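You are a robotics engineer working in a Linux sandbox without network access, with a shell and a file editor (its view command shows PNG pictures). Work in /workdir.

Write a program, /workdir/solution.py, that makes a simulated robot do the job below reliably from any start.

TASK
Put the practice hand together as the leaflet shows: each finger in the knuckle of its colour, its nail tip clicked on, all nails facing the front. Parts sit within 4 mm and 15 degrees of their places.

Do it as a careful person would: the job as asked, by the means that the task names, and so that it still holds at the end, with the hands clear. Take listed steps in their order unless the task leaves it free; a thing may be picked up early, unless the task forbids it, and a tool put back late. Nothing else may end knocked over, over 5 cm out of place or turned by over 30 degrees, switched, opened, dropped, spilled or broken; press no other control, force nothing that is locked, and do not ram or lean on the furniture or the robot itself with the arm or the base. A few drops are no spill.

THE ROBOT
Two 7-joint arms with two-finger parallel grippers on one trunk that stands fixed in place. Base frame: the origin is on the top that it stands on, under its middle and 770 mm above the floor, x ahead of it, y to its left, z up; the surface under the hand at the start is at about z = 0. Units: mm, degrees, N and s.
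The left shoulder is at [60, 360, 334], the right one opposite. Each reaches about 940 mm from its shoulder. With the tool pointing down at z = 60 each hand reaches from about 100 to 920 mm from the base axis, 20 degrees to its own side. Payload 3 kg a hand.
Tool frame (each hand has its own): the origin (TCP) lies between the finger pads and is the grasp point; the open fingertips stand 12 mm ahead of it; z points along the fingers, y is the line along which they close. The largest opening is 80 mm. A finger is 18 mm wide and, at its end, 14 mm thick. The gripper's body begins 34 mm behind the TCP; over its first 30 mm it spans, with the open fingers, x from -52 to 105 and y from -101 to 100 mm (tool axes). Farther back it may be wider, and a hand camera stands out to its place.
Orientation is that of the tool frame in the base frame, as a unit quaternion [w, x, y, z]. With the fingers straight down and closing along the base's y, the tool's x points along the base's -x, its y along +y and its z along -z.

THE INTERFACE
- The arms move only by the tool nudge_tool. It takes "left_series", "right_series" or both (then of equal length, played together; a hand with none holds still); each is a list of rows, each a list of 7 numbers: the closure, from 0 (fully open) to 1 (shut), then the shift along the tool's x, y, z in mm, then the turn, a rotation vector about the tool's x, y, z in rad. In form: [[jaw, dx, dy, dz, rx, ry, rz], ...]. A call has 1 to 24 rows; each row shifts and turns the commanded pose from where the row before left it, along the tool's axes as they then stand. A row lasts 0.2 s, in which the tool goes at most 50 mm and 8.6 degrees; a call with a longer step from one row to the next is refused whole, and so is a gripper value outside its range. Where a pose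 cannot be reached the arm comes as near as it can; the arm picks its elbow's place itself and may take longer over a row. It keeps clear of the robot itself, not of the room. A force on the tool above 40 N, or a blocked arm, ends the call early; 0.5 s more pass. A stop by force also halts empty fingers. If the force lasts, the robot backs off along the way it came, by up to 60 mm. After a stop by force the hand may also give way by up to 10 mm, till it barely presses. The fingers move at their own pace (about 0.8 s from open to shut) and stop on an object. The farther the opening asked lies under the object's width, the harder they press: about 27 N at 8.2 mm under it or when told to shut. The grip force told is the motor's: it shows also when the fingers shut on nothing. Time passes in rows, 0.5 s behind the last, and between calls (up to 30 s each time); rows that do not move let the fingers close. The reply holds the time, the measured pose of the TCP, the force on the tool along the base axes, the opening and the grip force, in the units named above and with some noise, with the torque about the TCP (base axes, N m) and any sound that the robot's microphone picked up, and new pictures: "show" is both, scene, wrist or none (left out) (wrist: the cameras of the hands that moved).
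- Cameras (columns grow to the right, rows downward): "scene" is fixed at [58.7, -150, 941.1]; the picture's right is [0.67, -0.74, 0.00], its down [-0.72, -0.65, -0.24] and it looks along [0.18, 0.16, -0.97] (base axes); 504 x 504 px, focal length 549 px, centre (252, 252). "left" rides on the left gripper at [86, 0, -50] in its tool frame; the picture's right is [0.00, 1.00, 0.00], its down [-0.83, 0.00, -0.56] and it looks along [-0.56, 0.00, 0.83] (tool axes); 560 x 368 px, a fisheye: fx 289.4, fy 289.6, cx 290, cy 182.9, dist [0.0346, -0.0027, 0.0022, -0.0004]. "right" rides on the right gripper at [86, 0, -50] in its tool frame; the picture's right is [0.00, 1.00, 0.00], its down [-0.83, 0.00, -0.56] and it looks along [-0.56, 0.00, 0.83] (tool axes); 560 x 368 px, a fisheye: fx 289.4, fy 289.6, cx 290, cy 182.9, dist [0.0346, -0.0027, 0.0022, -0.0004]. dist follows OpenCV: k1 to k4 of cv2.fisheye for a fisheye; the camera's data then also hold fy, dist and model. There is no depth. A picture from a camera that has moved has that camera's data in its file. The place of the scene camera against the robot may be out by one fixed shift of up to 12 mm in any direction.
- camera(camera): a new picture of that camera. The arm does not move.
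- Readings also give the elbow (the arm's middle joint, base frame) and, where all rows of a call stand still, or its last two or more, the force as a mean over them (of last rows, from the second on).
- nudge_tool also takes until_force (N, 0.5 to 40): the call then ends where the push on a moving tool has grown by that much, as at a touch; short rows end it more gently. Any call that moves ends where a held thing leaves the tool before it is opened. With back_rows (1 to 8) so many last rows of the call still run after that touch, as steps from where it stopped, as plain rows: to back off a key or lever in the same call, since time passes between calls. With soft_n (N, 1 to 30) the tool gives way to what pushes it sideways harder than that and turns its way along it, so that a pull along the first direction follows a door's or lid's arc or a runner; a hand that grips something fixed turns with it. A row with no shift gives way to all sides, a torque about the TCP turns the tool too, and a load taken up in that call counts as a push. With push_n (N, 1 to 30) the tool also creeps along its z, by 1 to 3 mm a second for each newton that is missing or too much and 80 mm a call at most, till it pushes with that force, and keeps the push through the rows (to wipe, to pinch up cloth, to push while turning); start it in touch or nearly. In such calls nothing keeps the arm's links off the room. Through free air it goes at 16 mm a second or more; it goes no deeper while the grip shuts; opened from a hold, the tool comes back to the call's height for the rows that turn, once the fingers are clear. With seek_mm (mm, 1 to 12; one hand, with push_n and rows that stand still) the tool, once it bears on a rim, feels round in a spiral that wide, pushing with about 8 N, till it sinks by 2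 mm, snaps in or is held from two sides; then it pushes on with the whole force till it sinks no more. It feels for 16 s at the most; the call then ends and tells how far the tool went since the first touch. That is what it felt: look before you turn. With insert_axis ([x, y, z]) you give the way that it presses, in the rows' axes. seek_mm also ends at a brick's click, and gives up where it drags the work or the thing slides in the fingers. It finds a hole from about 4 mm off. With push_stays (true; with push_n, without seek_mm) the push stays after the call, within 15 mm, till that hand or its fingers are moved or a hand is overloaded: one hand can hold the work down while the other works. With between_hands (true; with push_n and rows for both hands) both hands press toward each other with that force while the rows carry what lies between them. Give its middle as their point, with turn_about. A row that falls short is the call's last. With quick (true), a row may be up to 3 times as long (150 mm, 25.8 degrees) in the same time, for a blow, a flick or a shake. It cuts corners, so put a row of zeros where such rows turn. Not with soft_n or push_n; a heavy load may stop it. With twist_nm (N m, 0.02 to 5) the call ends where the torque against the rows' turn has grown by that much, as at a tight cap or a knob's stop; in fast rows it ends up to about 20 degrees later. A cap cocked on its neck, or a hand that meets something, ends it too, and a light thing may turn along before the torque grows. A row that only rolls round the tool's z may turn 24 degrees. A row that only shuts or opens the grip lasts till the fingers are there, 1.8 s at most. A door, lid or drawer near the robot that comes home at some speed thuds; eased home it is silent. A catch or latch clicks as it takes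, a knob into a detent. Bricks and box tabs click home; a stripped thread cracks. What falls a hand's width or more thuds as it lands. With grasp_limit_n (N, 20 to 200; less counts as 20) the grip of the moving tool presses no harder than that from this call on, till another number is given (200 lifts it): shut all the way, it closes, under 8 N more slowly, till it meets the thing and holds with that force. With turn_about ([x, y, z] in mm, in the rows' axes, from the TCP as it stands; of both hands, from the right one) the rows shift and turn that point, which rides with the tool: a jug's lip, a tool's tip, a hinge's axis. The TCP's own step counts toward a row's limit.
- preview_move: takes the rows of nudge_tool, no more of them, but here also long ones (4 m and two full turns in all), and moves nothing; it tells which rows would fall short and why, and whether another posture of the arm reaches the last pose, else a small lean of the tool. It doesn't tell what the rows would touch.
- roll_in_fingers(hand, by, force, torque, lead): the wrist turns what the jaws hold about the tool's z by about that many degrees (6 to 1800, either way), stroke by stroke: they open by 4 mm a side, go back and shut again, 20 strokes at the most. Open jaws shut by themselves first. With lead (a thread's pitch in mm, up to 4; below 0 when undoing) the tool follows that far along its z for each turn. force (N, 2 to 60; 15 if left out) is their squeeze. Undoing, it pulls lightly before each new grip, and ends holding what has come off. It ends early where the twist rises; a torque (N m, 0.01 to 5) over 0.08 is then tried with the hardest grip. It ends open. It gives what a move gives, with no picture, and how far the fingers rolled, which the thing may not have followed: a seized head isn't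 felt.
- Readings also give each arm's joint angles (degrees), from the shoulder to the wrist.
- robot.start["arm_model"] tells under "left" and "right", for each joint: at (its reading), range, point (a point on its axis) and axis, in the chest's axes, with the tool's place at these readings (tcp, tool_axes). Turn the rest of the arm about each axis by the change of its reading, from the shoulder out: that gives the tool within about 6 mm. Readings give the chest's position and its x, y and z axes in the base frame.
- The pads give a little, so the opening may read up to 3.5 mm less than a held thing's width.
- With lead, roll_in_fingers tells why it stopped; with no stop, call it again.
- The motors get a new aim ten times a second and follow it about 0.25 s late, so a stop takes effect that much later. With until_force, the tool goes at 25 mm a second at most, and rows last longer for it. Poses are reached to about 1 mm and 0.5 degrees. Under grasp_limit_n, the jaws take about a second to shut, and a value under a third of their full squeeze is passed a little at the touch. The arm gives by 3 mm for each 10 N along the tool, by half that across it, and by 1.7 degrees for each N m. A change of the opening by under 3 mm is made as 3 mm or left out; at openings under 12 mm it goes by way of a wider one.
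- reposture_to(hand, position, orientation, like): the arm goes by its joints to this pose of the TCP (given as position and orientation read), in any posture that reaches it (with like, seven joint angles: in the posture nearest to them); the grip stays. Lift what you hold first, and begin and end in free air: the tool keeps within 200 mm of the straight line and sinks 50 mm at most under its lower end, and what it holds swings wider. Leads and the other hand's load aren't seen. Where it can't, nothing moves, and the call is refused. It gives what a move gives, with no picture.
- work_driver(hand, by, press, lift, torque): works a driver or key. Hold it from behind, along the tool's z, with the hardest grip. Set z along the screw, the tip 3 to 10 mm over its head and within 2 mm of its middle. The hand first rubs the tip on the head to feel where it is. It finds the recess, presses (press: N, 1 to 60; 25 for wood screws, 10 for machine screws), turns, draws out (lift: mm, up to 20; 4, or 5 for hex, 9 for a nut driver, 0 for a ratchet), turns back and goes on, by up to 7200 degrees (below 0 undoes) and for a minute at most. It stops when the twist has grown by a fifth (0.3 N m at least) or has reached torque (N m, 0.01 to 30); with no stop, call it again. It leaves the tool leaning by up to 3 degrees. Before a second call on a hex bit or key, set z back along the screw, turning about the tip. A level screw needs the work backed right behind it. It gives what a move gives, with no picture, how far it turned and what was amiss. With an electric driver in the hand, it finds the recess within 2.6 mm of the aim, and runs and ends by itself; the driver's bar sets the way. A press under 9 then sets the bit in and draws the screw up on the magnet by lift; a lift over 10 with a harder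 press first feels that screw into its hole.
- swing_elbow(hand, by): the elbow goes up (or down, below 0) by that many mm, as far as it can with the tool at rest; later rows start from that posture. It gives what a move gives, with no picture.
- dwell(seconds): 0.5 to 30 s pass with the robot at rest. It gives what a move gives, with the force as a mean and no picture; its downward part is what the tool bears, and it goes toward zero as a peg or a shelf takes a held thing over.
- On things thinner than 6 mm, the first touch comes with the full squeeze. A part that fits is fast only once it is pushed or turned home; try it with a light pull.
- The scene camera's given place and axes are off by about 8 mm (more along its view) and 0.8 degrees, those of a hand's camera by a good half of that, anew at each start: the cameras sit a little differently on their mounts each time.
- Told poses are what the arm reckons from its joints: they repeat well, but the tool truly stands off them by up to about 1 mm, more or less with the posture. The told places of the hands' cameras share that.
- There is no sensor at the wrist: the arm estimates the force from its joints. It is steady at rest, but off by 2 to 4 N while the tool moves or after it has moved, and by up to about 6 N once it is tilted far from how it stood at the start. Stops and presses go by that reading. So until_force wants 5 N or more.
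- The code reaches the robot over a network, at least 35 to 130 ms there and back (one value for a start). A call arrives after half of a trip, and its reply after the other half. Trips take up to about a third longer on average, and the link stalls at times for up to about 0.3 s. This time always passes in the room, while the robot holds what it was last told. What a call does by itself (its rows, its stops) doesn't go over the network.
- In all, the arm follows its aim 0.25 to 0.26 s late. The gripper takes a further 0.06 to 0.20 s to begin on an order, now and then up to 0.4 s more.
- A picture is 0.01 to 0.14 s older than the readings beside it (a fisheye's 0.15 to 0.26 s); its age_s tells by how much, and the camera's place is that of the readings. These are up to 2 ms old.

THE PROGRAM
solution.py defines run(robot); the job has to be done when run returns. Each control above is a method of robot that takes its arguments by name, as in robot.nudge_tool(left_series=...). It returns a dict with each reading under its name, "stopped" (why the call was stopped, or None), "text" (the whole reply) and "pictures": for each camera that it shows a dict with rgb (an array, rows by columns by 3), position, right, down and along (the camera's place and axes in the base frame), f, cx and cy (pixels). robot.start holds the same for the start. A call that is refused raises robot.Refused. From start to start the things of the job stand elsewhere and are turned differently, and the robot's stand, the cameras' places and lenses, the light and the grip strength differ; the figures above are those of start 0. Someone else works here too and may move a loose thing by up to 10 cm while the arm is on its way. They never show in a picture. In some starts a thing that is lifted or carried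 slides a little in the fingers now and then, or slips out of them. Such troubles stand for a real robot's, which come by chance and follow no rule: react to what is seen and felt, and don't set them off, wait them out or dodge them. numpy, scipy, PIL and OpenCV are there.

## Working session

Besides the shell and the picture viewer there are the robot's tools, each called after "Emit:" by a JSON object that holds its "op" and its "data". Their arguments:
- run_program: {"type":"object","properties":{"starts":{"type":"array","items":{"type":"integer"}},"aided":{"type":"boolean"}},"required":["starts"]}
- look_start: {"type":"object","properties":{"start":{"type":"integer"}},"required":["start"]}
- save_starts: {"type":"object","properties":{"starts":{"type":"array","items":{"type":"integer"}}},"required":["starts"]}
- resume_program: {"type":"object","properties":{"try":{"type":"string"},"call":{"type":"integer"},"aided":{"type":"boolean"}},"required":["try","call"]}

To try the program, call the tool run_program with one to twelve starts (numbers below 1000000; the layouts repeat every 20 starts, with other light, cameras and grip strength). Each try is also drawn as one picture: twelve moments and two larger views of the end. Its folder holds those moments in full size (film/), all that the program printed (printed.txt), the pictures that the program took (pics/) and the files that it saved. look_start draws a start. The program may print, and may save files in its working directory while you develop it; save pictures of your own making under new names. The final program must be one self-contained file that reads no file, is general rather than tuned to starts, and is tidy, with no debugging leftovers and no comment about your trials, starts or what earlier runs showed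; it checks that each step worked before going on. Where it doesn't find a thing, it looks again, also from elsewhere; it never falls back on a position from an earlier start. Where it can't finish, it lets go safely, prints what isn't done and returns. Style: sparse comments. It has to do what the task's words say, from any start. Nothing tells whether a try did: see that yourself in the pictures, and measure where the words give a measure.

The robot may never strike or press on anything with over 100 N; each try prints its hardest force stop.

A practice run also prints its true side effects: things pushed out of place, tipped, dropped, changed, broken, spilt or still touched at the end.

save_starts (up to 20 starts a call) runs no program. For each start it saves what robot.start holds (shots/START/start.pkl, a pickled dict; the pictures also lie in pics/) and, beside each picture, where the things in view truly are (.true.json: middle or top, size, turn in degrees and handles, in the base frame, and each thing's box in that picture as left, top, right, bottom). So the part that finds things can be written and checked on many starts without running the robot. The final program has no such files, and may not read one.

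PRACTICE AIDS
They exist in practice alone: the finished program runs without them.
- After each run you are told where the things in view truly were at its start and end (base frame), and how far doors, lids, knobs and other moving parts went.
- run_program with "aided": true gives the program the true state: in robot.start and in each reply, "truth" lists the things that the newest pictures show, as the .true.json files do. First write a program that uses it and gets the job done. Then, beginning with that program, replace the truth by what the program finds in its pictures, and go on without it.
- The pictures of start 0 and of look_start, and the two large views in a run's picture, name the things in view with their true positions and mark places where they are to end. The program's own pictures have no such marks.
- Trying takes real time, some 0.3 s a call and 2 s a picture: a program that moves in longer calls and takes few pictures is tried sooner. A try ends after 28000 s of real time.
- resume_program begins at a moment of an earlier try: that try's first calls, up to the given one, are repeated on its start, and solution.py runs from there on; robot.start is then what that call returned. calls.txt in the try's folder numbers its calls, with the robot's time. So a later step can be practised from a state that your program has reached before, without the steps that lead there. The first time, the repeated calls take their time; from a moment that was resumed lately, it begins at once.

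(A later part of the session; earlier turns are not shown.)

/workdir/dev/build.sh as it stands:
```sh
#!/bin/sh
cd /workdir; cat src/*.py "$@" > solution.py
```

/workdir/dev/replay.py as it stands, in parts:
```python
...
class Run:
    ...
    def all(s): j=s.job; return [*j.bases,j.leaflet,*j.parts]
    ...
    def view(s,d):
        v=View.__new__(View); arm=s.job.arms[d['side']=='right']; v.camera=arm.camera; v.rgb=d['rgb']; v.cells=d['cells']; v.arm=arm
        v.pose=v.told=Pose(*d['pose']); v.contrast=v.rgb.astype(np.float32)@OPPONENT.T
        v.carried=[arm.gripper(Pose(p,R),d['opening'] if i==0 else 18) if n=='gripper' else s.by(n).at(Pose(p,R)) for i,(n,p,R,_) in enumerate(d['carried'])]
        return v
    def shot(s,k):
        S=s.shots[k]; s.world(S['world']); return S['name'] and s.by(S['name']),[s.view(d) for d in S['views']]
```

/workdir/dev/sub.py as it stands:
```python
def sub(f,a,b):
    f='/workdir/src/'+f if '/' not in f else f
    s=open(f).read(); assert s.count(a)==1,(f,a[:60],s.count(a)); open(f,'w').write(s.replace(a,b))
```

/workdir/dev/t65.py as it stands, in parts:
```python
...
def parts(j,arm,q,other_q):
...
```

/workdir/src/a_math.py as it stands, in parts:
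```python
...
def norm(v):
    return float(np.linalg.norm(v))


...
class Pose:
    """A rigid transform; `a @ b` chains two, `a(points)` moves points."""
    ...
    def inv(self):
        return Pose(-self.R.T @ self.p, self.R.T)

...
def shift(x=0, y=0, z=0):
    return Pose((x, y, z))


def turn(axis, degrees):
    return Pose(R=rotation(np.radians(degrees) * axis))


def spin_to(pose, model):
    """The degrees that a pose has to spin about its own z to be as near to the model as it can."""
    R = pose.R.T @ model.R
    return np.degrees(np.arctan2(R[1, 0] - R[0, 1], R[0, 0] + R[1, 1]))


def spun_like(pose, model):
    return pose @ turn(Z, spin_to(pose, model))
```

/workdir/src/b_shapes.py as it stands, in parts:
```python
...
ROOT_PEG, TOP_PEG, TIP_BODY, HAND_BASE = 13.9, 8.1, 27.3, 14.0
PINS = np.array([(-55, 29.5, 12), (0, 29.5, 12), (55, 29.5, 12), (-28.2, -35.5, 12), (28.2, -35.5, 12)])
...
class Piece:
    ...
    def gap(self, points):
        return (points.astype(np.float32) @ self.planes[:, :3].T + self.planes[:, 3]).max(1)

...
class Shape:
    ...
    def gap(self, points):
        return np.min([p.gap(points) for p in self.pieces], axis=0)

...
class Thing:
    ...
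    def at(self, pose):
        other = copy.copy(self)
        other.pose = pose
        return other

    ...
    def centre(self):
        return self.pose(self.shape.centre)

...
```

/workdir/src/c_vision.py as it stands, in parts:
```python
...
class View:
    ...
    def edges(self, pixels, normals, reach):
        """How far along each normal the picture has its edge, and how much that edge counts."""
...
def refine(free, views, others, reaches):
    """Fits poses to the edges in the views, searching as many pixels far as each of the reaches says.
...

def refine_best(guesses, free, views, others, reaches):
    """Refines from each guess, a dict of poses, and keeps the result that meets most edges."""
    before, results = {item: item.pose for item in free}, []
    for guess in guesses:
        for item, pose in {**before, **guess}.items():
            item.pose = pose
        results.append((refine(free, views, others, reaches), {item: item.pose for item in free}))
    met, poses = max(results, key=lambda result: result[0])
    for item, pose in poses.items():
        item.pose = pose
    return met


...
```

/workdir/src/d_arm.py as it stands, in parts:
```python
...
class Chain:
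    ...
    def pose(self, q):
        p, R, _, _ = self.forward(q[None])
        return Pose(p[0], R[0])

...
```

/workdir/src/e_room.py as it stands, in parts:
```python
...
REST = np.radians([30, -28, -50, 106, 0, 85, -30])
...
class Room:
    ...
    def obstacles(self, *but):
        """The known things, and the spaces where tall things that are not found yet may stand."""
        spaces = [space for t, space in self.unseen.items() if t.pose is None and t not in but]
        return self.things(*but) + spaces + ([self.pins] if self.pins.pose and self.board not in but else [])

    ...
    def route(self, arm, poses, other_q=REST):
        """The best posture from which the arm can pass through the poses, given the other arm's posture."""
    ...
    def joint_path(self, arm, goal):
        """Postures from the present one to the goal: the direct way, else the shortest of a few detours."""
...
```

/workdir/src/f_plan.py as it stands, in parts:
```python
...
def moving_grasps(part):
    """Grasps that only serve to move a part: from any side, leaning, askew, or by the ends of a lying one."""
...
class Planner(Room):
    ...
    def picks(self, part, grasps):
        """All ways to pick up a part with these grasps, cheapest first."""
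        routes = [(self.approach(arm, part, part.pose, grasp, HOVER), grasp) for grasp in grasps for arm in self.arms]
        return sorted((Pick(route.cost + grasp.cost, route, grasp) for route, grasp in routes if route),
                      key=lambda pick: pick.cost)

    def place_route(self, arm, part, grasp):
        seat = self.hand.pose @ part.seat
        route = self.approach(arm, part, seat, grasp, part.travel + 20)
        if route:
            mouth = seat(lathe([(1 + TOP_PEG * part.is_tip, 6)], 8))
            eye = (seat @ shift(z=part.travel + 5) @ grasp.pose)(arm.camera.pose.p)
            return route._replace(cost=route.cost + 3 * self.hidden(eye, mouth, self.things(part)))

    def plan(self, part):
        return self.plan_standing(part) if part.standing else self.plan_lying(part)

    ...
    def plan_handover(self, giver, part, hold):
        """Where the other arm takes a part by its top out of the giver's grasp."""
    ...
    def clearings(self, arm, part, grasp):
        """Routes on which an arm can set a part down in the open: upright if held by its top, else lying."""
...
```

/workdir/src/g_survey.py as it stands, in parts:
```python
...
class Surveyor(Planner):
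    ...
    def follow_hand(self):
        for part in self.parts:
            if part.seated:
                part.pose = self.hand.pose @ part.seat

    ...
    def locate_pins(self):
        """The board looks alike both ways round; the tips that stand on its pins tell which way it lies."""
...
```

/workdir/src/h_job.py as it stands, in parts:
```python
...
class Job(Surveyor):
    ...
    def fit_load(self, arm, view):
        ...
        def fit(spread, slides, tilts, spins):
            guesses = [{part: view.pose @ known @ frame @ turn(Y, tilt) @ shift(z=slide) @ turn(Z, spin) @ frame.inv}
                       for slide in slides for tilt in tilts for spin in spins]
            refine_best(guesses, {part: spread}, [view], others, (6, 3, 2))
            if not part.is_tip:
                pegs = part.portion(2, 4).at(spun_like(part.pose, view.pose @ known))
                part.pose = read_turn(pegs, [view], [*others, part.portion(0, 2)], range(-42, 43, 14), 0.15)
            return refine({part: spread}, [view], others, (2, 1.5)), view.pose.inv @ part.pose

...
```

```bash
cd /workdir/dev && cat > /tmp/p.py <<'EOF'
from sub import sub
sub('c_vision.py','''def refine_best(guesses, free, views, others, reaches):
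    """Refines from each guess, a dict of poses, and keeps the result that meets most edges."""''','''def refine_best(guesses, free, views, others, reaches, doubt=lambda: 0):
    """Refines from each guess, a dict of poses, and keeps the result that meets most edges, less the doubt in it."""''')
sub('c_vision.py','results.append((refine(free, views, others, reaches), {item','results.append((refine(free, views, others, reaches) - doubt(), {item')
sub('h_job.py','''            refine_best(guesses, {part: spread}, [view], others, (6, 3, 2))
''','''            refine_best(guesses, {part: spread}, [view], others, (6, 3, 2),
                        lambda: 0.04 * (abs(spin_to(part.pose, view.pose @ known)) > 8))
''')
EOF
PYTHONPATH=. python3 /tmp/p.py; cat replay.py | head -50; sed -n 60,170p ../src/c_zsearch.py
```

```text
from lib import *
class Run:
    def __init__(s,name):
        s.dir=glob.glob(f'/workdir/runs/{name}*')[0]; s.D=pickle.load(open(s.dir+'/data.pkl','rb'))
        r=Rb(); r.start=s.D['start']; s.job=Job(r); s.shots=s.D['shots']
    def all(s): j=s.job; return [*j.bases,j.leaflet,*j.parts]
    def by(s,n): return [t for t in s.all() if t.name==n][0]
    def world(s,W):
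        j=s.job
        for t in s.all():
            t.pose=Pose(*W['things'][t.name]) if t.name in W['things'] else None
            if t in j.parts: t.seated=t.name in W['seated']
        for a,w in zip(j.arms,W['arms']):
            a.camera.pose=Pose(*w['cam']); a.q=w['q']; a.pose=a.aim=Pose(*w['pose']); a.opening=w['opening']
            a.load=w['load'] and s.by(w['load']); a.hold=w['hold'] and Pose(*w['hold']); a.first_hold=w.get('first') and Pose(*w['first'])
    def view(s,d):
        v=View.__new__(View); arm=s.job.arms[d['side']=='right']; v.camera=arm.camera; v.rgb=d['rgb']; v.cells=d['cells']; v.arm=arm
        v.pose=v.told=Pose(*d['pose']); v.contrast=v.rgb.astype(np.float32)@OPPONENT.T
        v.carried=[arm.gripper(Pose(p,R),d['opening'] if i==0 else 18) if n=='gripper' else s.by(n).at(Pose(p,R)) for i,(n,p,R,_) in enumerate(d['carried'])]
        return v
    def shot(s,k):
        S=s.shots[k]; s.world(S['world']); return S['name'] and s.by(S['name']),[s.view(d) for d in S['views']]
def polished(thing, R, p, sights, jitter):
    """Improves each pose by trying small changes: shifts, turns about the vertical and about its own z."""
    shape, random, tries = thing.shape, np.random.default_rng(0), 24
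    for scale in np.geomspace(1, 0.15, 10):
        change = random.normal(size=(len(p), tries, 5)) * jitter * scale
        change[:, 0] = 0
        change = change.reshape(-1, 5)
        centres = np.repeat(p + R @ shape.centre, tries, 0) + change[:, :3]
        R = turns(Z, np.radians(change[:, 3])) @ np.repeat(R, tries, 0) @ turns(Z, np.radians(change[:, 4]))
        p = centres - R @ shape.centre
        best = agreement(shape, R, p, sights, 2)[0].reshape(-1, tries).argmax(1) + np.arange(0, len(p), tries)
        R, p = R[best], p[best]
    return [Match(score, shares, thing.at(Pose(*pose)))
            for score, shares, *pose in zip(*agreement(shape, R, p, sights), p, R)]


def search(thing, groups, sights, jitter, keep):
    """Polishes the best pose from each of the most promising groups of poses; best first."""
    found = []
    for R, p in groups:
        scores, shares = agreement(thing.shape, R, p, sights, 5)
        best = scores.argmax()
        found.append((shares[best] @ TELLING, R[best], p[best]))
    found = sorted(found, key=lambda f: -f[0])[:keep]
    if not found:
        return []
    matches = polished(thing, np.array([f[1] for f in found]), np.array([f[2] for f in found]), sights, jitter)
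    return sorted(matches, key=lambda m: -m.score)


def spots(sights, labels, height, size):
    """Places at a height where a patch of that size has these labels in all pictures; most distinct first."""
    points = np.c_[WORK_AREA.reshape(-1, 2), np.full(WORK_AREA.size // 2, height)]
    chance = chances()[labels].sum(0)
    total, count = np.zeros((2, len(points)))
    for sight in sights:
        cells, seen = sight.read(*sight.eye.inv(points).T.astype(np.float32))
        total, count = total + seen * chance[cells], count + seen
    mean = (total / (count + 0.3)).reshape(WORK_AREA.shape[:2])
    mean = cv2.GaussianBlur(mean, (0, 0), size / 12) - 0.5 * cv2.GaussianBlur(mean, (0, 0), size / 2.5)
    peaks = (mean == cv2.dilate(mean, np.ones((size // 3 | 1,) * 2))) & (mean > 0.25)
    return points[peaks.ravel()][np.argsort(-mean[peaks])]


def around(radius):
    return [shift()] + [turn(Z, a) @ shift(radius) @ turn(Z, -a) for a in range(0, 360, 60)]


def stances(part, in_block):
    """The ways a part may stand, and lie, at the origin."""
    foot = 0 if part.is_tip or in_block else ROOT_PEG
    yaws, rolls = (range(0, 360, 30), (0, 60, 90, 120, 180, 240, 270, 300)) if part.is_tip else ([0], [0])
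    standing = [spot @ shift(z=foot) @ turn(Z, yaw) for spot in around(3.5) for yaw in yaws]
    lying = [shift(z=part.radius + 0.3) @ turn(Z, heading) @ turn(Y, 90) @ turn(Z, roll) @ shift(z=-f * part.length)
             for heading in range(0, 360, 20) for roll in rolls for f in (0.3, 0.5, 0.7)]
    return stacked(standing), stacked(lying)


def assign(matches):
    """The poses of the best matches by name, at most one for a place."""
    def within(a, b):
        return a.shape.gap(a.pose.inv([b.centre]))[0] < 2

    taken = {}
    for _, _, thing in sorted(matches, key=lambda m: -m.score):
        if thing.name not in taken and not any(within(thing, t) or within(t, thing) for t in taken.values()):
            taken[thing.name] = thing
    return {name: thing.pose for name, thing in taken.items()}


def find_bases(things, views):
    sights = [Sight(view, []) for view in views]
    R, p = stacked([spot @ turn(Z, yaw) for spot in around(14) for yaw in range(0, 360, 12)])
    groups = [(R, p + spot * (1, 1, 0)) for spot in spots(sights, [DARK, SKIN], 15, 100)[:7]]
    matches = [match for thing in things for match in search(thing, groups, sights, (6, 6, 0, 6, 0), 4)]
    return assign([match for match in matches if match.shares[DARK] > 0.55])


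def find_leaflet(leaflet, views, others):
    """Tells the leaflet by the lower part of its print and the table before it."""
    sheet = [(x, y, z) for x in (-210, 210) for y, z in ((0, 0), (60, 119), (9, 0))]
    foot = Thing(leaflet.name, Shape([Piece(OTHER, sheet, leaflet.shape.pieces[0].marks),
                                      Piece(WOOD, box((-210, 210), (-40, 0), (0, 0.5)))], 15))
    groups = [stacked([shift(x, y) @ turn(Z, yaw) for x in range(340, 700, 15) for y in range(-320, 321, 25)])
              for yaw in range(-130, -49, 8)]
    matches = search(foot, groups, [Sight(view, others) for view in views], (12, 30, 0, 6, 0), 4)
    return assign([match for match in matches if min(match.shares[[DARK, OTHER]]) > 0.4])


def find_parts(parts, views, others, bases):
    """Looks for loose parts on the table and on the bases."""
    def gap(thing, points, height):
        return thing.shape.gap(thing.pose.inv(points * (1, 1, 0) + height * Z))

    sights = [Sight(view, others) for view in views]
    places = []
    for base, height in [(None, 9), (None, 27)] + [(base, 9) for base in bases]:
        top = base.shape.pieces[0].corners[:, 2].max() if base else 0
        found = spots(sights, [SKIN, RED, YELLOW, GREEN, BLUE, PURPLE], top + height, 16)
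        found = found[np.min([gap(thing, found, top + 6) for thing in others], axis=0) > 1]
        found = found[gap(base, found, 6) < 6] if base else found
        places += [(np.r_[spot[:2], top], int(top > HAND_BASE)) for spot in found[:20]]
    matches = []
    for part in parts:
        ways = [stances(part, False), stances(part, True)]
        groups = [(R, p + spot) for spot, in_block in places for R, p in ways[in_block]]
        matches += [match for match in search(part, groups, sights, (2.5, 2.5, 0.7, 10, 15), 9)
                    if match.shares[SKIN] > max(0.25, 0.6 - match.shares[part.digit.colour])
                    and match.shares[part.digit.colour] > 0.08
                    and all(base.shape.gap(base.pose.inv([match.thing.centre]))[0] > 3 for base in bases)]
    return assign(matches)
```

```bash
cd /workdir/dev && cat > stress.py <<'EOF'
from replay import *
def lay(p,x,y,z,rng):
    p.pose=shift(x,y,z+p.radius+0.5)@turn(Z,rng.uniform(0,360))@turn(Y,90)@turn(Z,rng.choice([0,60,90,120,180,240,270,300])+rng.uniform(-10,10))@shift(z=-p.length/2)
def free(j,p): return all(t.gap(p,3)>-0.3 for t in j.obstacles(p)) and all(norm(p.centre[:2]-a.chain.shoulder[:2])>125 for a in j.arms)
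def layout(seed):
    rng=np.random.default_rng(seed)
    r=Run('034_start56'); j=r.job; r.shot(0)
    for a in j.arms: a.q=REST.copy(); a.pose=a.aim=a.chain.pose(REST); a.opening=32
    j.locate_pins(); j.board.pose=j.pins.pose
    U=rng.uniform
    while True:
        j.hand.pose=shift(U(228,340),U(-36,36))@turn(Z,U(-180,180))
        new=shift(U(275,330),U(218,242))@turn(Z,U(-105,-75))
        old=spun_like(j.block.pose,Pose(R=j.block.pose.R))
        if (new.inv@old).angle>90: old=old@turn(Z,180)
        for f in j.fingers: f.pose=new@old.inv@f.pose
        j.block.pose=new
        j.board.pose=j.pins.pose=shift(U(236,297),U(-258,-210))@turn(Z,U(-108,-64))
        if min(j.hand.gap(j.block),j.hand.gap(j.board))>15: break
    c=j.leaflet.centre; yaw=np.degrees(np.arctan2(j.leaflet.pose.R[1,0],j.leaflet.pose.R[0,0]))
    while True:
        j.leaflet.pose=shift(U(527,650),U(-172,-40))@turn(Z,U(-108,-72))@shift(*-j.leaflet.shape.centre[:2])
        if min(j.leaflet.gap(b) for b in j.bases)>25: break
    order={'ring':0,'index':1,'little':2,'thumb':3,'middle':4}; yaws={'thumb':-15,'index':10,'middle':22,'ring':-8,'little':14}
    for t in j.tips: t.pose=j.board.pose@shift(*PINS[order[t.digit.name]])@turn(Z,yaws[t.digit.name])
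    for t in rng.permutation(j.tips)[:rng.integers(0,4)]:
        foot=t.pose.p
        while True:
            lay(t,foot[0]+U(-28,28),foot[1]+U(-28,28),12,rng)
            if free(j,t) and j.board.shape.gap(j.board.pose.inv([t.centre*(1,1,0)+(0,0,6)]))[0]<-5: break
    th=j.fingers[4]; mode=rng.integers(3)
    while mode:
        a=U(0,360); d=U(85,165); x,y=j.block.pose.p[:2]+d*np.array([np.cos(np.radians(a)),np.sin(np.radians(a))])
        if mode==1: lay(th,x,y,0,rng)
        else: th.pose=shift(x,y,ROOT_PEG+0.3)@turn(Z,U(0,360))
        if free(j,th) and min(b.gap(th) for b in j.bases)>10: break
    p=j.parts[rng.integers(10)]; dropped=None
    if rng.random()<0.7:
        dropped=p
        while True:
            x,y=U(150,480),U(-380,380); z=max([0]+[b.shape.pieces[0].corners[:,2].max() for b in j.bases if b.shape.pieces[0].gap(b.pose.inv([(x,y,6)]))[0]<0])
            lay(p,x,y,z,rng)
            if free(j,p): break
    return j,dropped
def reach(j,route,load=None,hold=None):
    arm=route.arm; arm.load,arm.hold=load,hold
    try: j.joint_path(arm,route.q); ok=True
    except Trouble: ok=False
    arm.load=None
    return ok
def simulate(seed):
    j,dropped=layout(seed); notes=[]; t0=time.time(); moved=0
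    while True:
        due=[f for f in j.fingers if not f.seated] or [t for t in j.tips if not t.seated]
        if not due: break
        due=sorted(due,key=lambda p:p.is_tip and not p.standing)
        for p in due:
            pick=j.plan(p)
            if pick:
                if not reach(j,pick.route): notes.append('noway pick '+p.name)
                arm,g=pick.route.arm,pick.grasp
                if not p.standing:
                    h=j.plan_handover(arm,p,g.pose.inv); arm,g=h.taking.arm,h.grasp
                pl=j.place_route(arm,p,g)
                if not reach(j,pl,p,g.pose.inv): notes.append('noway place '+p.name)
                p.seated=True; j.follow_hand(); break
        else:
            for p in due:
                done=False
                for pick in j.picks(p,moving_grasps(p))[:4]:
                    routes=list(itertools.islice(j.clearings(pick.route.arm,p,pick.grasp),8))
                    if routes:
                        hold=pick.grasp.pose.inv
                        rt=next((x for x in routes if j.plan(p.at(x.poses[-1]@hold))),None)
                        notes.append('move %s%s%s'%(p.name,'' if p.standing else ' (lying)','' if rt else ' NOPLAN'))
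                        p.pose=(rt or routes[0]).poses[-1]@hold; done=True; moved+=1; break
                if done: break
            if not done or moved>6:
                notes.append('STUCK '+', '.join('%s %s %s'%(p.name,p.centre.round(),p.pose.R[:,2].round(1)) for p in due)); break
    print(seed,'yaw %.0f'%np.degrees(np.arctan2(j.hand.pose.R[1,0],j.hand.pose.R[0,0])),j.hand.pose.p[:2].round(),dropped and dropped.name,'%.0fs'%(time.time()-t0),notes,flush=True)
if __name__=='__main__':
    for s in range(int(sys.argv[1]),int(sys.argv[2])): simulate(s)
EOF
export OMP_NUM_THREADS=1 OPENBLAS_NUM_THREADS=1; (nohup python3 stress.py 0 40 > /tmp/s0.txt 2>&1 &); (nohup python3 stress.py 40 80 > /tmp/s1.txt 2>&1 &); sleep 240; cat /tmp/s0.txt /tmp/s1.txt | cut -c1-250; cd ..; sh dev/build.sh dev/dbg.py
```

```text
0 yaw -165 [299. -17.] ring nail tip 17s []
1 yaw 14 [231.  18.] ring finger 138s ['move thumb finger NOPLAN', 'move thumb finger NOPLAN', 'move thumb finger NOPLAN', 'move thumb finger NOPLAN', 'move thumb finger NOPLAN', 'move thumb finger NOPLAN', 'move thumb finger NOPLAN', 'STUCK thumb fi
2 yaw 113 [257. -15.] None 38s ['move middle nail tip', 'move index nail tip (lying)']
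3 yaw 108 [238. -19.] little nail tip 15s []
4 yaw 171 [334.   1.] None 31s ['move middle nail tip (lying)']
40 yaw 159 [310.  14.] thumb finger 21s ['move middle nail tip']
41 yaw -135 [335.  19.] index nail tip 22s []
42 yaw 129 [315.  -4.] little finger 53s ['move middle nail tip (lying)']
43 yaw -173 [301. -33.] index finger 36s ['move index finger (lying)']
44 yaw -34 [242. -17.] thumb nail tip 57s ['move middle nail tip', 'move little nail tip (lying)', 'move thumb nail tip (lying)']
45 yaw 95 [292.   2.] index finger 20s []
46 yaw -82 [329. -30.] ring finger 20s ['STUCK thumb finger [208. 252.  11.] [-0.9 -0.5  0. ]']
```

Emit:
{"op": "run_program", "data": {"starts": [60,63,64,65,67,68,71,74,75,77]}}

```text
start 60: the program ran to its end; ended at 717 s after 483 calls; force stops 0; side effects: none; picture: runs/038_start60/film.png
truly, at the start (base frame, mm): practice hand middle [256.0, 20.0, 66.0], turned -92.0 degrees; practice thumb middle [354.0, 271.0, 29.0], turned -91.0 degrees; practice index finger middle [329.0, 164.0, 40.0], turned -123.0 degrees; practice middle finger middle [284.0, 260.0, 45.0], turned -95.0 degrees; practice ring finger middle [341.0, 218.0, 42.0], turned -78.0 degrees; practice little finger middle [272.0, 205.0, 34.0], turned -113.0 degrees; red nail tip middle [249.0, -212.0, 31.0], turned -118.0 degrees; yellow nail tip middle [287.0, -240.0, 20.0], turned 167.0 degrees; green nail tip middle [245.0, -278.0, 21.0], turned -127.0 degrees; blue nail tip middle [318.0, -201.0, 31.0], turned -111.0 degrees; purple nail tip middle [293.0, -308.0, 31.0], turned -89.0 degrees; practice hand leaflet middle [596.0, -126.0, 133.0], turned -103.0 degrees; nail tip board middle [277.0, -248.0, 9.0], turned -103.0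 degrees; finger block middle [312.0, 224.0, 10.0], turned -103.0 degrees
truly, at the end (base frame, mm): practice hand middle [256.0, 20.0, 66.0], turned -92.0 degrees; practice thumb middle [258.0, 90.0, 98.0], turned -92.0 degrees; practice index finger middle [257.0, 58.0, 147.0], turned -92.0 degrees; practice middle finger middle [256.0, 30.0, 156.0], turned -92.0 degrees; practice ring finger middle [255.0, 4.0, 150.0], turned -92.0 degrees; practice little finger middle [255.0, -22.0, 133.0], turned -92.0 degrees; red nail tip middle [258.0, 110.0, 125.0], turned -91.0 degrees; yellow nail tip middle [257.0, 64.0, 192.0], turned -95.0 degrees; green nail tip middle [256.0, 30.0, 206.0], turned -95.0 degrees; blue nail tip middle [255.0, 0.0, 197.0], turned -90.0 degrees; purple nail tip middle [254.0, -31.0, 170.0], turned -92.0 degrees
the practice hand is complete

start 63: the program ran to its end; ended at 1135 s after 761 calls; force stops 0; side effects: none; picture: runs/038_start63/film.png
truly, at the start (base frame, mm): practice hand middle [243.0, 23.0, 66.0], turned -126.0 degrees; practice thumb middle [364.0, 286.0, 29.0], turned -96.0 degrees; practice index finger middle [329.0, 182.0, 40.0], turned -128.0 degrees; practice middle finger middle [293.0, 281.0, 45.0], turned -100.0 degrees; practice ring finger middle [346.0, 234.0, 42.0], turned -83.0 degrees; practice little finger middle [276.0, 228.0, 34.0], turned -118.0 degrees; red nail tip middle [236.0, -219.0, 31.0], turned -110.0 degrees; yellow nail tip middle [298.0, -253.0, 31.0], turned -85.0 degrees; green nail tip middle [231.0, -275.0, 31.0], turned -73.0 degrees; blue nail tip middle [280.0, -206.0, 20.0], turned -79.0 degrees; purple nail tip middle [293.0, -308.0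, 31.0], turned -81.0 degrees; practice hand leaflet middle [615.0, -128.0, 133.0], turned -83.0 degrees; nail tip board middle [269.0, -251.0, 9.0], turned -95.0 degrees; finger block middle [318.0, 243.0, 10.0], turned -108.0 degrees
truly, at the end (base frame, mm): practice hand middle [242.0, 23.0, 66.0], turned -126.0 degrees; practice thumb middle [283.0, 80.0, 98.0], turned -126.0 degrees; practice index finger middle [265.0, 54.0, 147.0], turned -126.0 degrees; practice middle finger middle [249.0, 32.0, 156.0], turned -126.0 degrees; practice ring finger middle [233.0, 9.0, 150.0], turned -126.0 degrees; practice little finger middle [217.0, -12.0, 133.0], turned -126.0 degrees; red nail tip middle [295.0, 96.0, 125.0], turned -125.0 degrees; yellow nail tip middle [268.0, 59.0, 192.0], turned -122.0 degrees; green nail tip middle [249.0, 32.0, 206.0], turned -126.0 degrees; blue nail tip middle [230.0, 6.0, 197.0], turned -121.0 degrees; purple nail tip middle [209.0, -21.0, 170.0], turned -122.0 degrees
the thumb nail tip does not go in
the practice hand is complete

start 64: the program ran to its end; ended at 2010 s after 1242 calls; force stops 0; side effects: none; picture: runs/038_start64/film.png
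truly, at the start (base frame, mm): practice hand middle [335.0, 29.0, 66.0], turned -117.0 degrees; practice thumb middle [392.0, 302.0, 10.0], turned -83.0 degrees; practice index finger middle [317.0, 182.0, 40.0], turned -103.0 degrees; practice middle finger middle [243.0, 256.0, 45.0], turned -75.0 degrees; practice ring finger middle [311.0, 236.0, 42.0], turned -58.0 degrees; practice little finger middle [250.0, 200.0, 34.0], turned -93.0 degrees; red nail tip middle [228.0, -239.0, 31.0], turned -91.0 degrees; yellow nail tip middle [298.0, -250.0, 31.0], turned -66.0 degrees; green nail tip middle [253.0, -283.0, 21.0], turned -106.0 degrees; blue nail tip middle [284.0, -197.0, 31.0], turned -84.0 degrees; purple nail tip middle [311.0, -304.0, 31.0], turned -62.0 degrees; practice hand leaflet middle [616.0, -79.0, 133.0], turned -100.0 degrees; nail tip board middle [269.0, -257.0, 9.0], turned -76.0 degrees; finger block middle [281.0, 233.0, 10.0], turned -83.0 degrees
truly, at the end (base frame, mm): practice hand middle [335.0, 29.0, 66.0], turned -117.0 degrees; practice index finger middle [353.0, 64.0, 147.0], turned -117.0 degrees; practice middle finger middle [340.0, 39.0, 156.0], turned -119.0 degrees; practice ring finger middle [328.0, 15.0, 150.0], turned -117.0 degrees; practice little finger middle [315.0, -9.0, 133.0], turned -117.0 degrees; red nail tip middle [247.0, -606.0, 10.0], turned 19.0 degrees; yellow nail tip middle [355.0, 69.0, 191.0], turned -116.0 degrees; green nail tip middle [340.0, 39.0, 206.0], turned -117.0 degrees; blue nail tip middle [326.0, 12.0, 197.0], turned -114.0 degrees; purple nail tip middle [309.0, -19.0, 170.0], turned -116.0 degrees; practice hand leaflet middle [616.0, -79.0, 133.0], turned -100.0 degrees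; nail tip board middle [269.0, -258.0, 9.0], turned -76.0 degrees
the little finger slipped out
the little finger is not well between the jaws
the thumb nail tip slipped out
no part that is due can be found and reached
no part that is due can be found and reached
too many troubles

start 65: the program ran to its end; ended at 1114 s after 683 calls; force stops 0; side effects: none; picture: runs/038_start65/film.png
truly, at the start (base frame, mm): practice hand middle [315.0, -30.0, 66.0], turned 22.0 degrees; practice thumb middle [239.0, 356.0, 10.0], turned 6.0 degrees; practice index finger middle [340.0, 175.0, 40.0], turned -102.0 degrees; practice middle finger middle [263.0, 248.0, 45.0], turned -74.0 degrees; practice ring finger middle [332.0, 229.0, 42.0], turned -57.0 degrees; practice little finger middle [272.0, 192.0, 34.0], turned -92.0 degrees; red nail tip middle [230.0, -245.0, 31.0], turned -81.0 degrees; yellow nail tip middle [301.0, -244.0, 31.0], turned -56.0 degrees; green nail tip middle [252.0, -276.0, 21.0], turned -129.0 degrees; blue nail tip middle [279.0, -194.0, 31.0], turned -74.0 degrees; purple nail tip middle [308.0, -294.0, 20.0], turned 151.0 degrees; practice hand leaflet middle [602.0, -42.0, 133.0], turned -72.0 degrees; nail tip board middle [274.0, -256.0, 9.0], turned -66.0 degrees
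truly, at the end (base frame, mm): practice hand middle [323.0, -28.0, 66.0], turned 22.0 degrees; practice thumb middle [258.0, -55.0, 98.0], turned 22.0 degrees; practice index finger middle [287.0, -42.0, 147.0], turned 22.0 degrees; practice middle finger middle [313.0, -32.0, 156.0], turned 23.0 degrees; practice ring finger middle [338.0, -22.0, 150.0], turned 26.0 degrees; practice little finger middle [362.0, -13.0, 133.0], turned 22.0 degrees; red nail tip middle [240.0, -63.0, 125.0], turned 21.0 degrees; yellow nail tip middle [282.0, -45.0, 192.0], turned 21.0 degrees; green nail tip middle [313.0, -32.0, 206.0], turned 27.0 degrees; blue nail tip middle [342.0, -21.0, 197.0], turned 25.0 degrees; purple nail tip middle [370.0, -9.0, 170.0], turned 20.0 degrees
the right arm was stopped: out of reach
the place of the ring nail tip is not where it was
the practice hand is complete

start 67: the program ran to its end; ended at 722 s after 492 calls; force stops 0; side effects: none; picture: runs/038_start67/film.png
truly, at the start (base frame, mm): practice hand middle [230.0, -21.0, 66.0], turned -105.0 degrees; practice index finger middle [301.0, 178.0, 40.0], turned -117.0 degrees; practice middle finger middle [247.0, 268.0, 45.0], turned -89.0 degrees; practice ring finger middle [308.0, 232.0, 42.0], turned -72.0 degrees; practice little finger middle [240.0, 213.0, 34.0], turned -107.0 degrees; red nail tip middle [201.0, -216.0, 31.0], turned -100.0 degrees; yellow nail tip middle [271.0, -222.0, 20.0], turned -126.0 degrees; green nail tip middle [193.0, -254.0, 21.0], turned -102.0 degrees; blue nail tip middle [263.0, -184.0, 31.0], turned -93.0 degrees; purple nail tip middle [272.0, -294.0, 31.0], turned -71.0 degrees; practice hand leaflet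 middle [527.0, -162.0, 133.0], turned -79.0 degrees; hair roller middle [300.0, -754.0, 133.0], turned -180.0 degrees; nail tip board middle [238.0, -241.0, 9.0], turned -85.0 degrees
truly, at the end (base frame, mm): practice hand middle [230.0, -21.0, 66.0], turned -105.0 degrees; practice thumb middle [248.0, 47.0, 98.0], turned -105.0 degrees; practice index finger middle [240.0, 16.0, 147.0], turned -106.0 degrees; practice middle finger middle [233.0, -11.0, 156.0], turned -105.0 degrees; practice ring finger middle [226.0, -36.0, 150.0], turned -104.0 degrees; practice little finger middle [218.0, -62.0, 133.0], turned -105.0 degrees; red nail tip middle [253.0, 66.0, 125.0], turned -101.0 degrees; yellow nail tip middle [241.0, 22.0, 192.0], turned -108.0 degrees; green nail tip middle [232.0, -11.0, 206.0], turned -108.0 degrees; blue nail tip middle [224.0, -40.0, 197.0], turned -104.0 degrees; purple nail tip middle [214.0, -74.0, 170.0], turned -105.0 degrees
the practice hand is complete

start 68: the program ran to its end; ended at 1047 s after 656 calls; force stops 0; side effects: none; picture: runs/038_start68/film.png
truly, at the start (base frame, mm): practice hand middle [271.0, -33.0, 66.0], turned -93.0 degrees; practice thumb middle [212.0, 362.0, 10.0], turned 180.0 degrees; practice index finger middle [341.0, 171.0, 40.0], turned -105.0 degrees; practice middle finger middle [269.0, 249.0, 45.0], turned -77.0 degrees; practice ring finger middle [336.0, 226.0, 42.0], turned -60.0 degrees; practice little finger middle [274.0, 193.0, 34.0], turned -95.0 degrees; red nail tip middle [228.0, -207.0, 21.0], turned -153.0 degrees; yellow nail tip middle [301.0, -235.0, 31.0], turned -86.0 degrees; green nail tip middle [234.0, -257.0, 31.0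], turned -74.0 degrees; blue nail tip middle [301.0, -196.0, 20.0], turned 20.0 degrees; purple nail tip middle [282.0, -280.0, 20.0], turned -28.0 degrees; practice hand leaflet middle [621.0, -55.0, 133.0], turned -89.0 degrees; nail tip board middle [272.0, -232.0, 9.0], turned -96.0 degrees
truly, at the end (base frame, mm): practice hand middle [272.0, -33.0, 66.0], turned -93.0 degrees; practice thumb middle [275.0, 37.0, 98.0], turned -93.0 degrees; practice index finger middle [273.0, 6.0, 147.0], turned -92.0 degrees; practice middle finger middle [272.0, -22.0, 156.0], turned -90.0 degrees; practice ring finger middle [271.0, -49.0, 150.0], turned -92.0 degrees; practice little finger middle [269.0, -76.0, 133.0], turned -93.0 degrees; red nail tip middle [275.0, 57.0, 125.0], turned -95.0 degrees; yellow nail tip middle [273.0, 11.0, 191.0], turned -90.0 degrees; green nail tip middle [272.0, -22.0, 206.0], turned -93.0 degrees; blue nail tip middle [270.0, -53.0, 197.0], turned -95.0 degrees; purple nail tip middle [268.0, -88.0, 170.0], turned -89.0 degrees
the ring nail tip is not well between the jaws
the practice hand is complete

start 71: the program ran to its end; ended at 822 s after 528 calls; force stops 0; side effects: none; picture: runs/038_start71/film.png
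truly, at the start (base frame, mm): practice hand middle [282.0, 3.0, 66.0], turned -135.0 degrees; practice thumb middle [367.0, 146.0, 24.0], turned -51.0 degrees; practice index finger middle [299.0, 186.0, 40.0], turned -109.0 degrees; practice middle finger middle [232.0, 267.0, 45.0], turned -81.0 degrees; practice ring finger middle [297.0, 241.0, 42.0], turned -64.0 degrees; practice little finger middle [233.0, 211.0, 34.0], turned -99.0 degrees; red nail tip middle [232.0, -188.0, 21.0], turned -17.0 degrees; yellow nail tip middle [310.0, -214.0, 31.0], turned -85.0 degrees; green nail tip middle [243.0, -237.0, 31.0], turned -73.0 degrees; blue nail tip middle [315.0, -160.0, 31.0], turned -103.0 degrees; purple nail tip middle [306.0, -269.0, 31.0], turned -81.0 degrees; practice hand leaflet middle [576.0, -169.0, 133.0], turned -101.0 degrees; nail tip board middle [281.0, -212.0, 9.0], turned -95.0 degrees
truly, at the end (base frame, mm): practice hand middle [284.0, 2.0, 66.0], turned -135.0 degrees; practice thumb middle [334.0, 52.0, 98.0], turned -135.0 degrees; practice index finger middle [312.0, 29.0, 147.0], turned -134.0 degrees; practice middle finger middle [292.0, 10.0, 156.0], turned -133.0 degrees; practice ring finger middle [273.0, -9.0, 150.0], turned -135.0 degrees; practice little finger middle [254.0, -28.0, 133.0], turned -137.0 degrees; red nail tip middle [348.0, 66.0, 125.0], turned -134.0 degrees; yellow nail tip middle [315.0, 33.0, 191.0], turned -132.0 degrees; green nail tip middle [292.0, 10.0, 206.0], turned -131.0 degrees; blue nail tip middle [270.0, -12.0, 197.0], turned -137.0 degrees; purple nail tip middle [245.0, -36.0, 170.0], turned -133.0 degrees
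the right arm was stopped: out of reach
the practice hand is complete

start 74: the program ran to its end; ended at 755 s after 493 calls; force stops 0; side effects: none; picture: runs/038_start74/film.png
truly, at the start (base frame, mm): practice hand middle [271.0, -7.0, 66.0], turned -37.0 degrees; practice thumb middle [354.0, 296.0, 29.0], turned -73.0 degrees; practice index finger middle [362.0, 186.0, 40.0], turned -105.0 degrees; practice middle finger middle [291.0, 264.0, 45.0], turned -77.0 degrees; practice ring finger middle [358.0, 241.0, 42.0], turned -60.0 degrees; practice little finger middle [295.0, 208.0, 34.0], turned -95.0 degrees; red nail tip middle [221.0, -181.0, 21.0], turned -49.0 degrees; yellow nail tip middle [305.0, -216.0, 31.0], turned -85.0 degrees; green nail tip middle [238.0, -238.0, 31.0], turned -73.0 degrees; blue nail tip middle [310.0, -161.0, 31.0], turned -103.0 degrees; purple nail tip middle [283.0, -263.0, 20.0], turned -49.0 degrees; practice hand leaflet middle [639.0, -92.0, 133.0], turned -79.0 degrees; nail tip board middle [276.0, -213.0, 9.0], turned -95.0 degrees; finger block middle [328.0, 239.0, 10.0], turned -85.0 degrees
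truly, at the end (base frame, mm): practice hand middle [270.0, -9.0, 66.0], turned -36.0 degrees; practice thumb middle [213.0, 32.0, 98.0], turned -36.0 degrees; practice index finger middle [239.0, 13.0, 147.0], turned -39.0 degrees; practice middle finger middle [261.0, -2.0, 156.0], turned -36.0 degrees; practice ring finger middle [283.0, -18.0, 150.0], turned -31.0 degrees; practice little finger middle [304.0, -33.0, 133.0], turned -35.0 degrees; red nail tip middle [196.0, 43.0, 125.0], turned -36.0 degrees; yellow nail tip middle [234.0, 16.0, 192.0], turned -34.0 degrees; green nail tip middle [261.0, -3.0, 206.0], turned -34.0 degrees; blue nail tip middle [286.0, -21.0, 197.0], turned -37.0 degrees; purple nail tip middle [311.0, -39.0, 170.0], turned -39.0 degrees
the practice hand is complete

start 75: the program ran to its end; ended at 1304 s after 810 calls; force stops 0; side effects: none; picture: runs/038_start75/film.png
truly, at the start (base frame, mm): practice hand middle [266.0, -24.0, 66.0], turned -101.0 degrees; practice thumb middle [319.0, 289.0, 29.0], turned -84.0 degrees; practice index finger middle [309.0, 179.0, 40.0], turned -116.0 degrees; practice middle finger middle [252.0, 268.0, 45.0], turned -88.0 degrees; practice ring finger middle [314.0, 234.0, 42.0], turned -71.0 degrees; practice little finger middle [246.0, 213.0, 34.0], turned -106.0 degrees; red nail tip middle [241.0, -198.0, 21.0], turned -123.0 degrees; yellow nail tip middle [314.0, -240.0, 31.0], turned -73.0 degrees; green nail tip middle [253.0, -276.0, 31.0], turned -61.0 degrees; blue nail tip middle [288.0, -122.0, 8.0], turned 90.0 degrees; purple nail tip middle [338.0, -302.0, 20.0], turned 41.0 degrees; practice hand leaflet middle [620.0, -84.0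, 133.0], turned -103.0 degrees; hair roller middle [350.0, -754.0, 133.0], turned -180.0 degrees; nail tip board middle [285.0, -244.0, 9.0], turned -83.0 degrees; hair roller middle [300.0, -754.0, 133.0], turned -180.0 degrees
truly, at the end (base frame, mm): practice hand middle [266.0, -24.0, 66.0], turned -101.0 degrees; practice thumb middle [280.0, 45.0, 98.0], turned -102.0 degrees; practice index finger middle [274.0, 14.0, 147.0], turned -101.0 degrees; practice little finger middle [257.0, -65.0, 133.0], turned -104.0 degrees; red nail tip middle [283.0, 65.0, 125.0], turned -104.0 degrees; blue nail tip middle [305.0, -147.0, 9.0], turned 84.0 degrees; finger block middle [284.0, 237.0, 10.0], turned -96.0 degrees
the ring nail tip is not well between the jaws
the left arm was stopped: stopped in row 8 (left hand): the force on the tool changed by as much as was asked; the commanded pose now lies on the row's line, as far along as the tool got
no part that is due can be found and reached
the left arm was stopped: stopped in row 8 (left hand): the force on the tool changed by as much as was asked; the commanded pose now lies on the row's line, as far along as the tool got
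no part that is due can be found and reached
too many troubles

start 77: the program ran to its end; ended at 873 s after 543 calls; force stops 0; side effects: none; picture: runs/038_start77/film.png
truly, at the start (base frame, mm): practice hand middle [277.0, 11.0, 66.0], turned -77.0 degrees; practice thumb middle [172.0, 297.0, 10.0], turned -98.0 degrees; practice index finger middle [327.0, 167.0, 40.0], turned -109.0 degrees; practice middle finger middle [260.0, 249.0, 45.0], turned -81.0 degrees; practice ring finger middle [325.0, 222.0, 42.0], turned -64.0 degrees; practice little finger middle [261.0, 193.0, 34.0], turned -99.0 degrees; red nail tip middle [223.0, -211.0, 21.0], turned 160.0 degrees; yellow nail tip middle [294.0, -235.0, 20.0], turned 110.0 degrees; green nail tip middle [239.0, -273.0, 31.0], turned -72.0 degrees; blue nail tip middle [310.0, -195.0, 31.0], turned -102.0 degrees; purple nail tip middle [302.0, -305.0, 31.0], turned -80.0 degrees; practice hand leaflet middle [650.0, -88.0, 133.0], turned -82.0 degrees; nail tip board middle [276.0, -248.0, 9.0], turned -94.0 degrees; finger block middle [296.0, 222.0, 10.0], turned -89.0 degrees
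truly, at the end (base frame, mm): practice hand middle [277.0, 11.0, 66.0], turned -77.0 degrees; practice thumb middle [261.0, 79.0, 98.0], turned -74.0 degrees; practice index finger middle [268.0, 49.0, 147.0], turned -77.0 degrees; practice middle finger middle [274.0, 21.0, 156.0], turned -77.0 degrees; practice ring finger middle [281.0, -5.0, 150.0], turned -77.0 degrees; practice little finger middle [286.0, -31.0, 133.0], turned -77.0 degrees; red nail tip middle [256.0, 98.0, 125.0], turned -78.0 degrees; yellow nail tip middle [267.0, 54.0, 191.0], turned -77.0 degrees; green nail tip middle [274.0, 21.0, 206.0], turned -76.0 degrees; blue nail tip middle [281.0, -9.0, 197.0], turned -77.0 degrees; purple nail tip middle [288.0, -43.0, 170.0], turned -77.0 degrees
the practice hand is complete
```

```bash
cd /workdir; cat /tmp/s0.txt /tmp/s1.txt | grep "STUCK\|noway\|NOPLAN" | sed "s/\('move [a-z ]*\(lying\)*[() a-z]* NOPLAN', \)\1*/\1... /" | cut -c1-230; cat /tmp/s0.txt /tmp/s1.txt | wc -l; grep "trouble" runs/038_start*/log.txt | cut -c10-200
```

```text
1 yaw 14 [231.  18.] ring finger 138s ['move thumb finger NOPLAN', ... 'STUCK thumb finger [470. 210.  24.] [0. 0. 1.]']
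5 yaw 6 [318.  22.] index finger 23s ['STUCK thumb finger [184. 336.  11.] [-0.8  0.6  0. ]']
23 yaw -134 [306.  10.] little nail tip 23s ['move middle nail tip', 'STUCK little nail tip [202.  -7.   9.] [-0. -1.  0.]']
24 yaw 27 [265.  -7.] thumb finger 10s ['STUCK thumb finger [218. 311.  11.] [ 0.4 -0.9  0. ]']
29 yaw 7 [234.   0.] index nail tip 135s ['move thumb finger NOPLAN', ... 'STUCK thumb finger [470. 270.  24.] [0. 0. 1.]']
46 yaw -82 [329. -30.] ring finger 20s ['STUCK thumb finger [208. 252.  11.] [-0.9 -0.5  0. ]']
48 yaw 5 [271.   7.] middle finger 301s ['move middle finger (lying)', 'move thumb finger NOPLAN', ... 'STUCK thumb finger [470. 210.  24.] [-0.  0.  1.]']
53 yaw -61 [229.  16.] None 205s ['move thumb finger NOPLAN', ... 'STUCK thumb finger [470. 210.  24.] [0. 0. 1.]']
64 yaw -156 [334.   2.] None 163s ['move thumb finger NOPLAN', ... 'STUCK thumb finger [470. 180.  24.] [ 0. -0.  1.]']
67 yaw 5 [274. -27.] None 131s ['move thumb finger', 'move thumb nail tip NOPLAN', ... 'STUCK thumb nail tip [470.  90.  20.] [0. 0. 1.]']
78
start63/log.txt:c426 t627 r772 trouble#118 the thumb nail tip does not go in @ assemble:1555 step:1571 insert:1704
start64/log.txt:c205 t327 r346 trouble#30 the little finger slipped out @ assemble:1555 step:1571 insert:1690 take_over:1157 travel:1091 <genexpr>:1091 swing:946 read:883
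start64/log.txt:c307 t507 r530 trouble#33 the little finger is not well between the jaws @ assemble:1555 step:1581 fetch:1605 grip:1618
start64/log.txt:c692 t1132 r1158 trouble#96 the thumb nail tip slipped out @ assemble:1555 step:1581 fetch:1608 go:920 line:908 play:899 read:883
start64/log.txt:c997 t1615 r1564 trouble#112 no part that is due can be found and reached @ assemble:1555 step:1586
start64/log.txt:c1242 t2010 r1824 trouble#114 no part that is due can be found and reached @ assemble:1555 step:1586
start65/log.txt:c162 t275 r315 trouble#20 the right arm was stopped: out of reach @ assemble:1555 step:1581 fetch:1605 grip:1614 go:924
start65/log.txt:c427 t736 r780 trouble#58 the place of the ring nail tip is not where it was @ assemble:1555 step:1571 insert:1695
start68/log.txt:c398 t641 r678 trouble#74 the ring nail tip is not well between the jaws @ assemble:1555 step:1581 fetch:1605 grip:1618
start71/log.txt:c177 t292 r324 trouble#28 the right arm was stopped: out of reach @ assemble:1555 step:1581 fetch:1591 take_over:1157 travel:1086 go:924
start75/log.txt:c477 t729 r811 trouble#107 the ring nail tip is not well between the jaws @ assemble:1555 step:1584 relocate:1772 fetch:1605 grip:1618
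start75/log.txt:c578 t915 r953 trouble#110 the left arm was stopped: stopped in row 8 (left hand): the force on the tool changed by as much as was asked; the commanded pose now lies on the ro
start75/log.txt:c651 t1034 r1047 trouble#112 no part that is due can be found and reached @ assemble:1555 step:1586
start75/log.txt:c742 t1194 r1161 trouble#115 the left arm was stopped: stopped in row 8 (left hand): the force on the tool changed by as much as was asked; the commanded pose now lies on the 
start75/log.txt:c810 t1304 r1247 trouble#117 no part that is due can be found and reached @ assemble:1555 step:1586
```

```bash
cd /workdir; f(){ grep -v "^     \|  swing\|  swung\|shares\|confirm" runs/$1/log.txt | grep -B$3 -A$4 "$2" | sed 's/ r[0-9]* / /; s/  */ /g' | cut -c1-140; echo; }; f 038_start64 'trouble#96' 7 0;  f 038_start64 'trouble#33' 5 0; f 038_start68 trouble#74 5 0; f 038_start75 trouble#107 5 0; f 038_start75 trouble#110 5 0;  f 038_start65 trouble#20 4 0; python3 - <<'EOF'
import cv2,numpy as np,glob
fs=['runs/038_start64/s095_fit.jpg','runs/038_start64/s032_fit.jpg','runs/038_start68/s073_fit.jpg','runs/038_start75/s106_fit.jpg','runs/038_start75/s109_fit.jpg','runs/038_start75/s114_fit.jpg']
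ims=[cv2.resize(cv2.imread(f),(380,380)) for f in fs]
cv2.imwrite('v/a.png',np.vstack([np.hstack(ims[:3]),np.hstack(ims[3:])]))
EOF
```

```text
c678 t1108 seated#94 little nail tip
c679 t1109 fetch thumb nail tip left 2.90 True
c686 t1123 fit#95 thumb nail tip 0.73 [-0.45 0.67 -0.22 -0.04 0.04 -4.36]
c687 t1125 step [ 0.59 -0.11 30.9 -0.05 0. 0.03] [ 0.59 -0.14]
c688 t1126 step [ 0.16 0.15 25.9 -0.05 0. 0.13] [0.16 0.13]
c690 t1129 grip -0.10 [-0.37 0.45 -0. ] [ 0.6 -0.9 0.6]
c692 t1132 !nudge_tool stopped in row 6 (left hand): the held thing left the tool; the commanded pose is now the measured one ['heard: thud'
c692 t1132 trouble#96 the thumb nail tip slipped out @ assemble:1555 step:1581 fetch:1608 go:920 line:908 play:899 read:883

c290 t473 fetch little finger left 5.66 False
c303 t500 fit#32 little finger 0.46 [ -0.28 -2.18 -0.83 -0.8 -1.06 -157.78]
c304 t502 step [ 0.12 0.36 31.01 -0.25 0.07 -0.03] [0.08 0.22]
c305 t503 step [-0.56 -0.73 26.23 -0.09 0.07 -0.06] [-0.59 -0.77]
c307 t507 grip -16.40 [ 0.33 -0.56 0.43] [ 0.1 -0.6 0.4]
c307 t507 trouble#33 the little finger is not well between the jaws @ assemble:1555 step:1581 fetch:1605 grip:1618

c387 t620 fetch ring nail tip left 4.92 False
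c394 t635 fit#73 ring nail tip 0.31 [ 1.9 0.24 -1.04 -3.01 0.58 -73.83]
c395 t636 step [-0.14 -0.92 31.7 -0.01 0.11 -0.15] [-0.2 -0.92]
c396 t637 step [-0.25 -0.54 26.61 -0.07 0.01 -0.15] [-0.26 -0.57]
c398 t641 grip -16.70 [-0.71 0.11 0.44] [-1.6 -0.3 0.2]
c398 t641 trouble#74 the ring nail tip is not well between the jaws @ assemble:1555 step:1581 fetch:1605 grip:1618

c463 t697 fetch ring nail tip left 3.59 False
c473 t723 fit#106 ring nail tip 0.73 [ 1. -0.86 0.09 -0.63 -0.02 -1.23]
c474 t724 step [-0.27 -0.44 30.26 0. -0.12 0.04] [-0.21 -0.44]
c475 t725 step [ 0.57 0.08 25.81 0. -0.12 0.04] [0.62 0.08]
c477 t729 grip -16.70 [0.7 0.12 0.67] [0.3 0.8 4.2]
c477 t729 trouble#107 the ring nail tip is not well between the jaws @ assemble:1555 step:1584 relocate:1772 fetch:1605 grip:1618

c565 t886 survey#108 
c565 t886 fetch ring nail tip left 3.02 False
c575 t910 fit#109 ring nail tip 0.83 [-0.65 -0.31 0.01 -0.04 -0.64 15.25]
c576 t912 step [ 0.68 -0.02 30.84 -0.26 0.12 0.01] [ 0.62 -0.16]
c577 t912 step [-0.44 -0.35 26.21 -0.26 0.12 0.01] [-0.5 -0.47]
c578 t915 trouble#110 the left arm was stopped: stopped in row 8 (left hand): the force on the tool changed by as much as was asked; the com

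c152 t256 fetch index finger right 0.70 True
c159 t270 fit#19 index finger 0.67 [-2.55 0.99 1.75 1.11 1.55 -1.75]
c160 t271 step [ 1.76 4.87 28.4 -0.26 -0.04 0.54] [1.83 4.72]
c161 t272 step [ 0.78 2.67 23.37 -0.42 -0. 0.54] [0.81 2.5 ]
c162 t275 trouble#20 the right arm was stopped: out of reach @ assemble:1555 step:1581 fetch:1605 grip:1614 go:924
```

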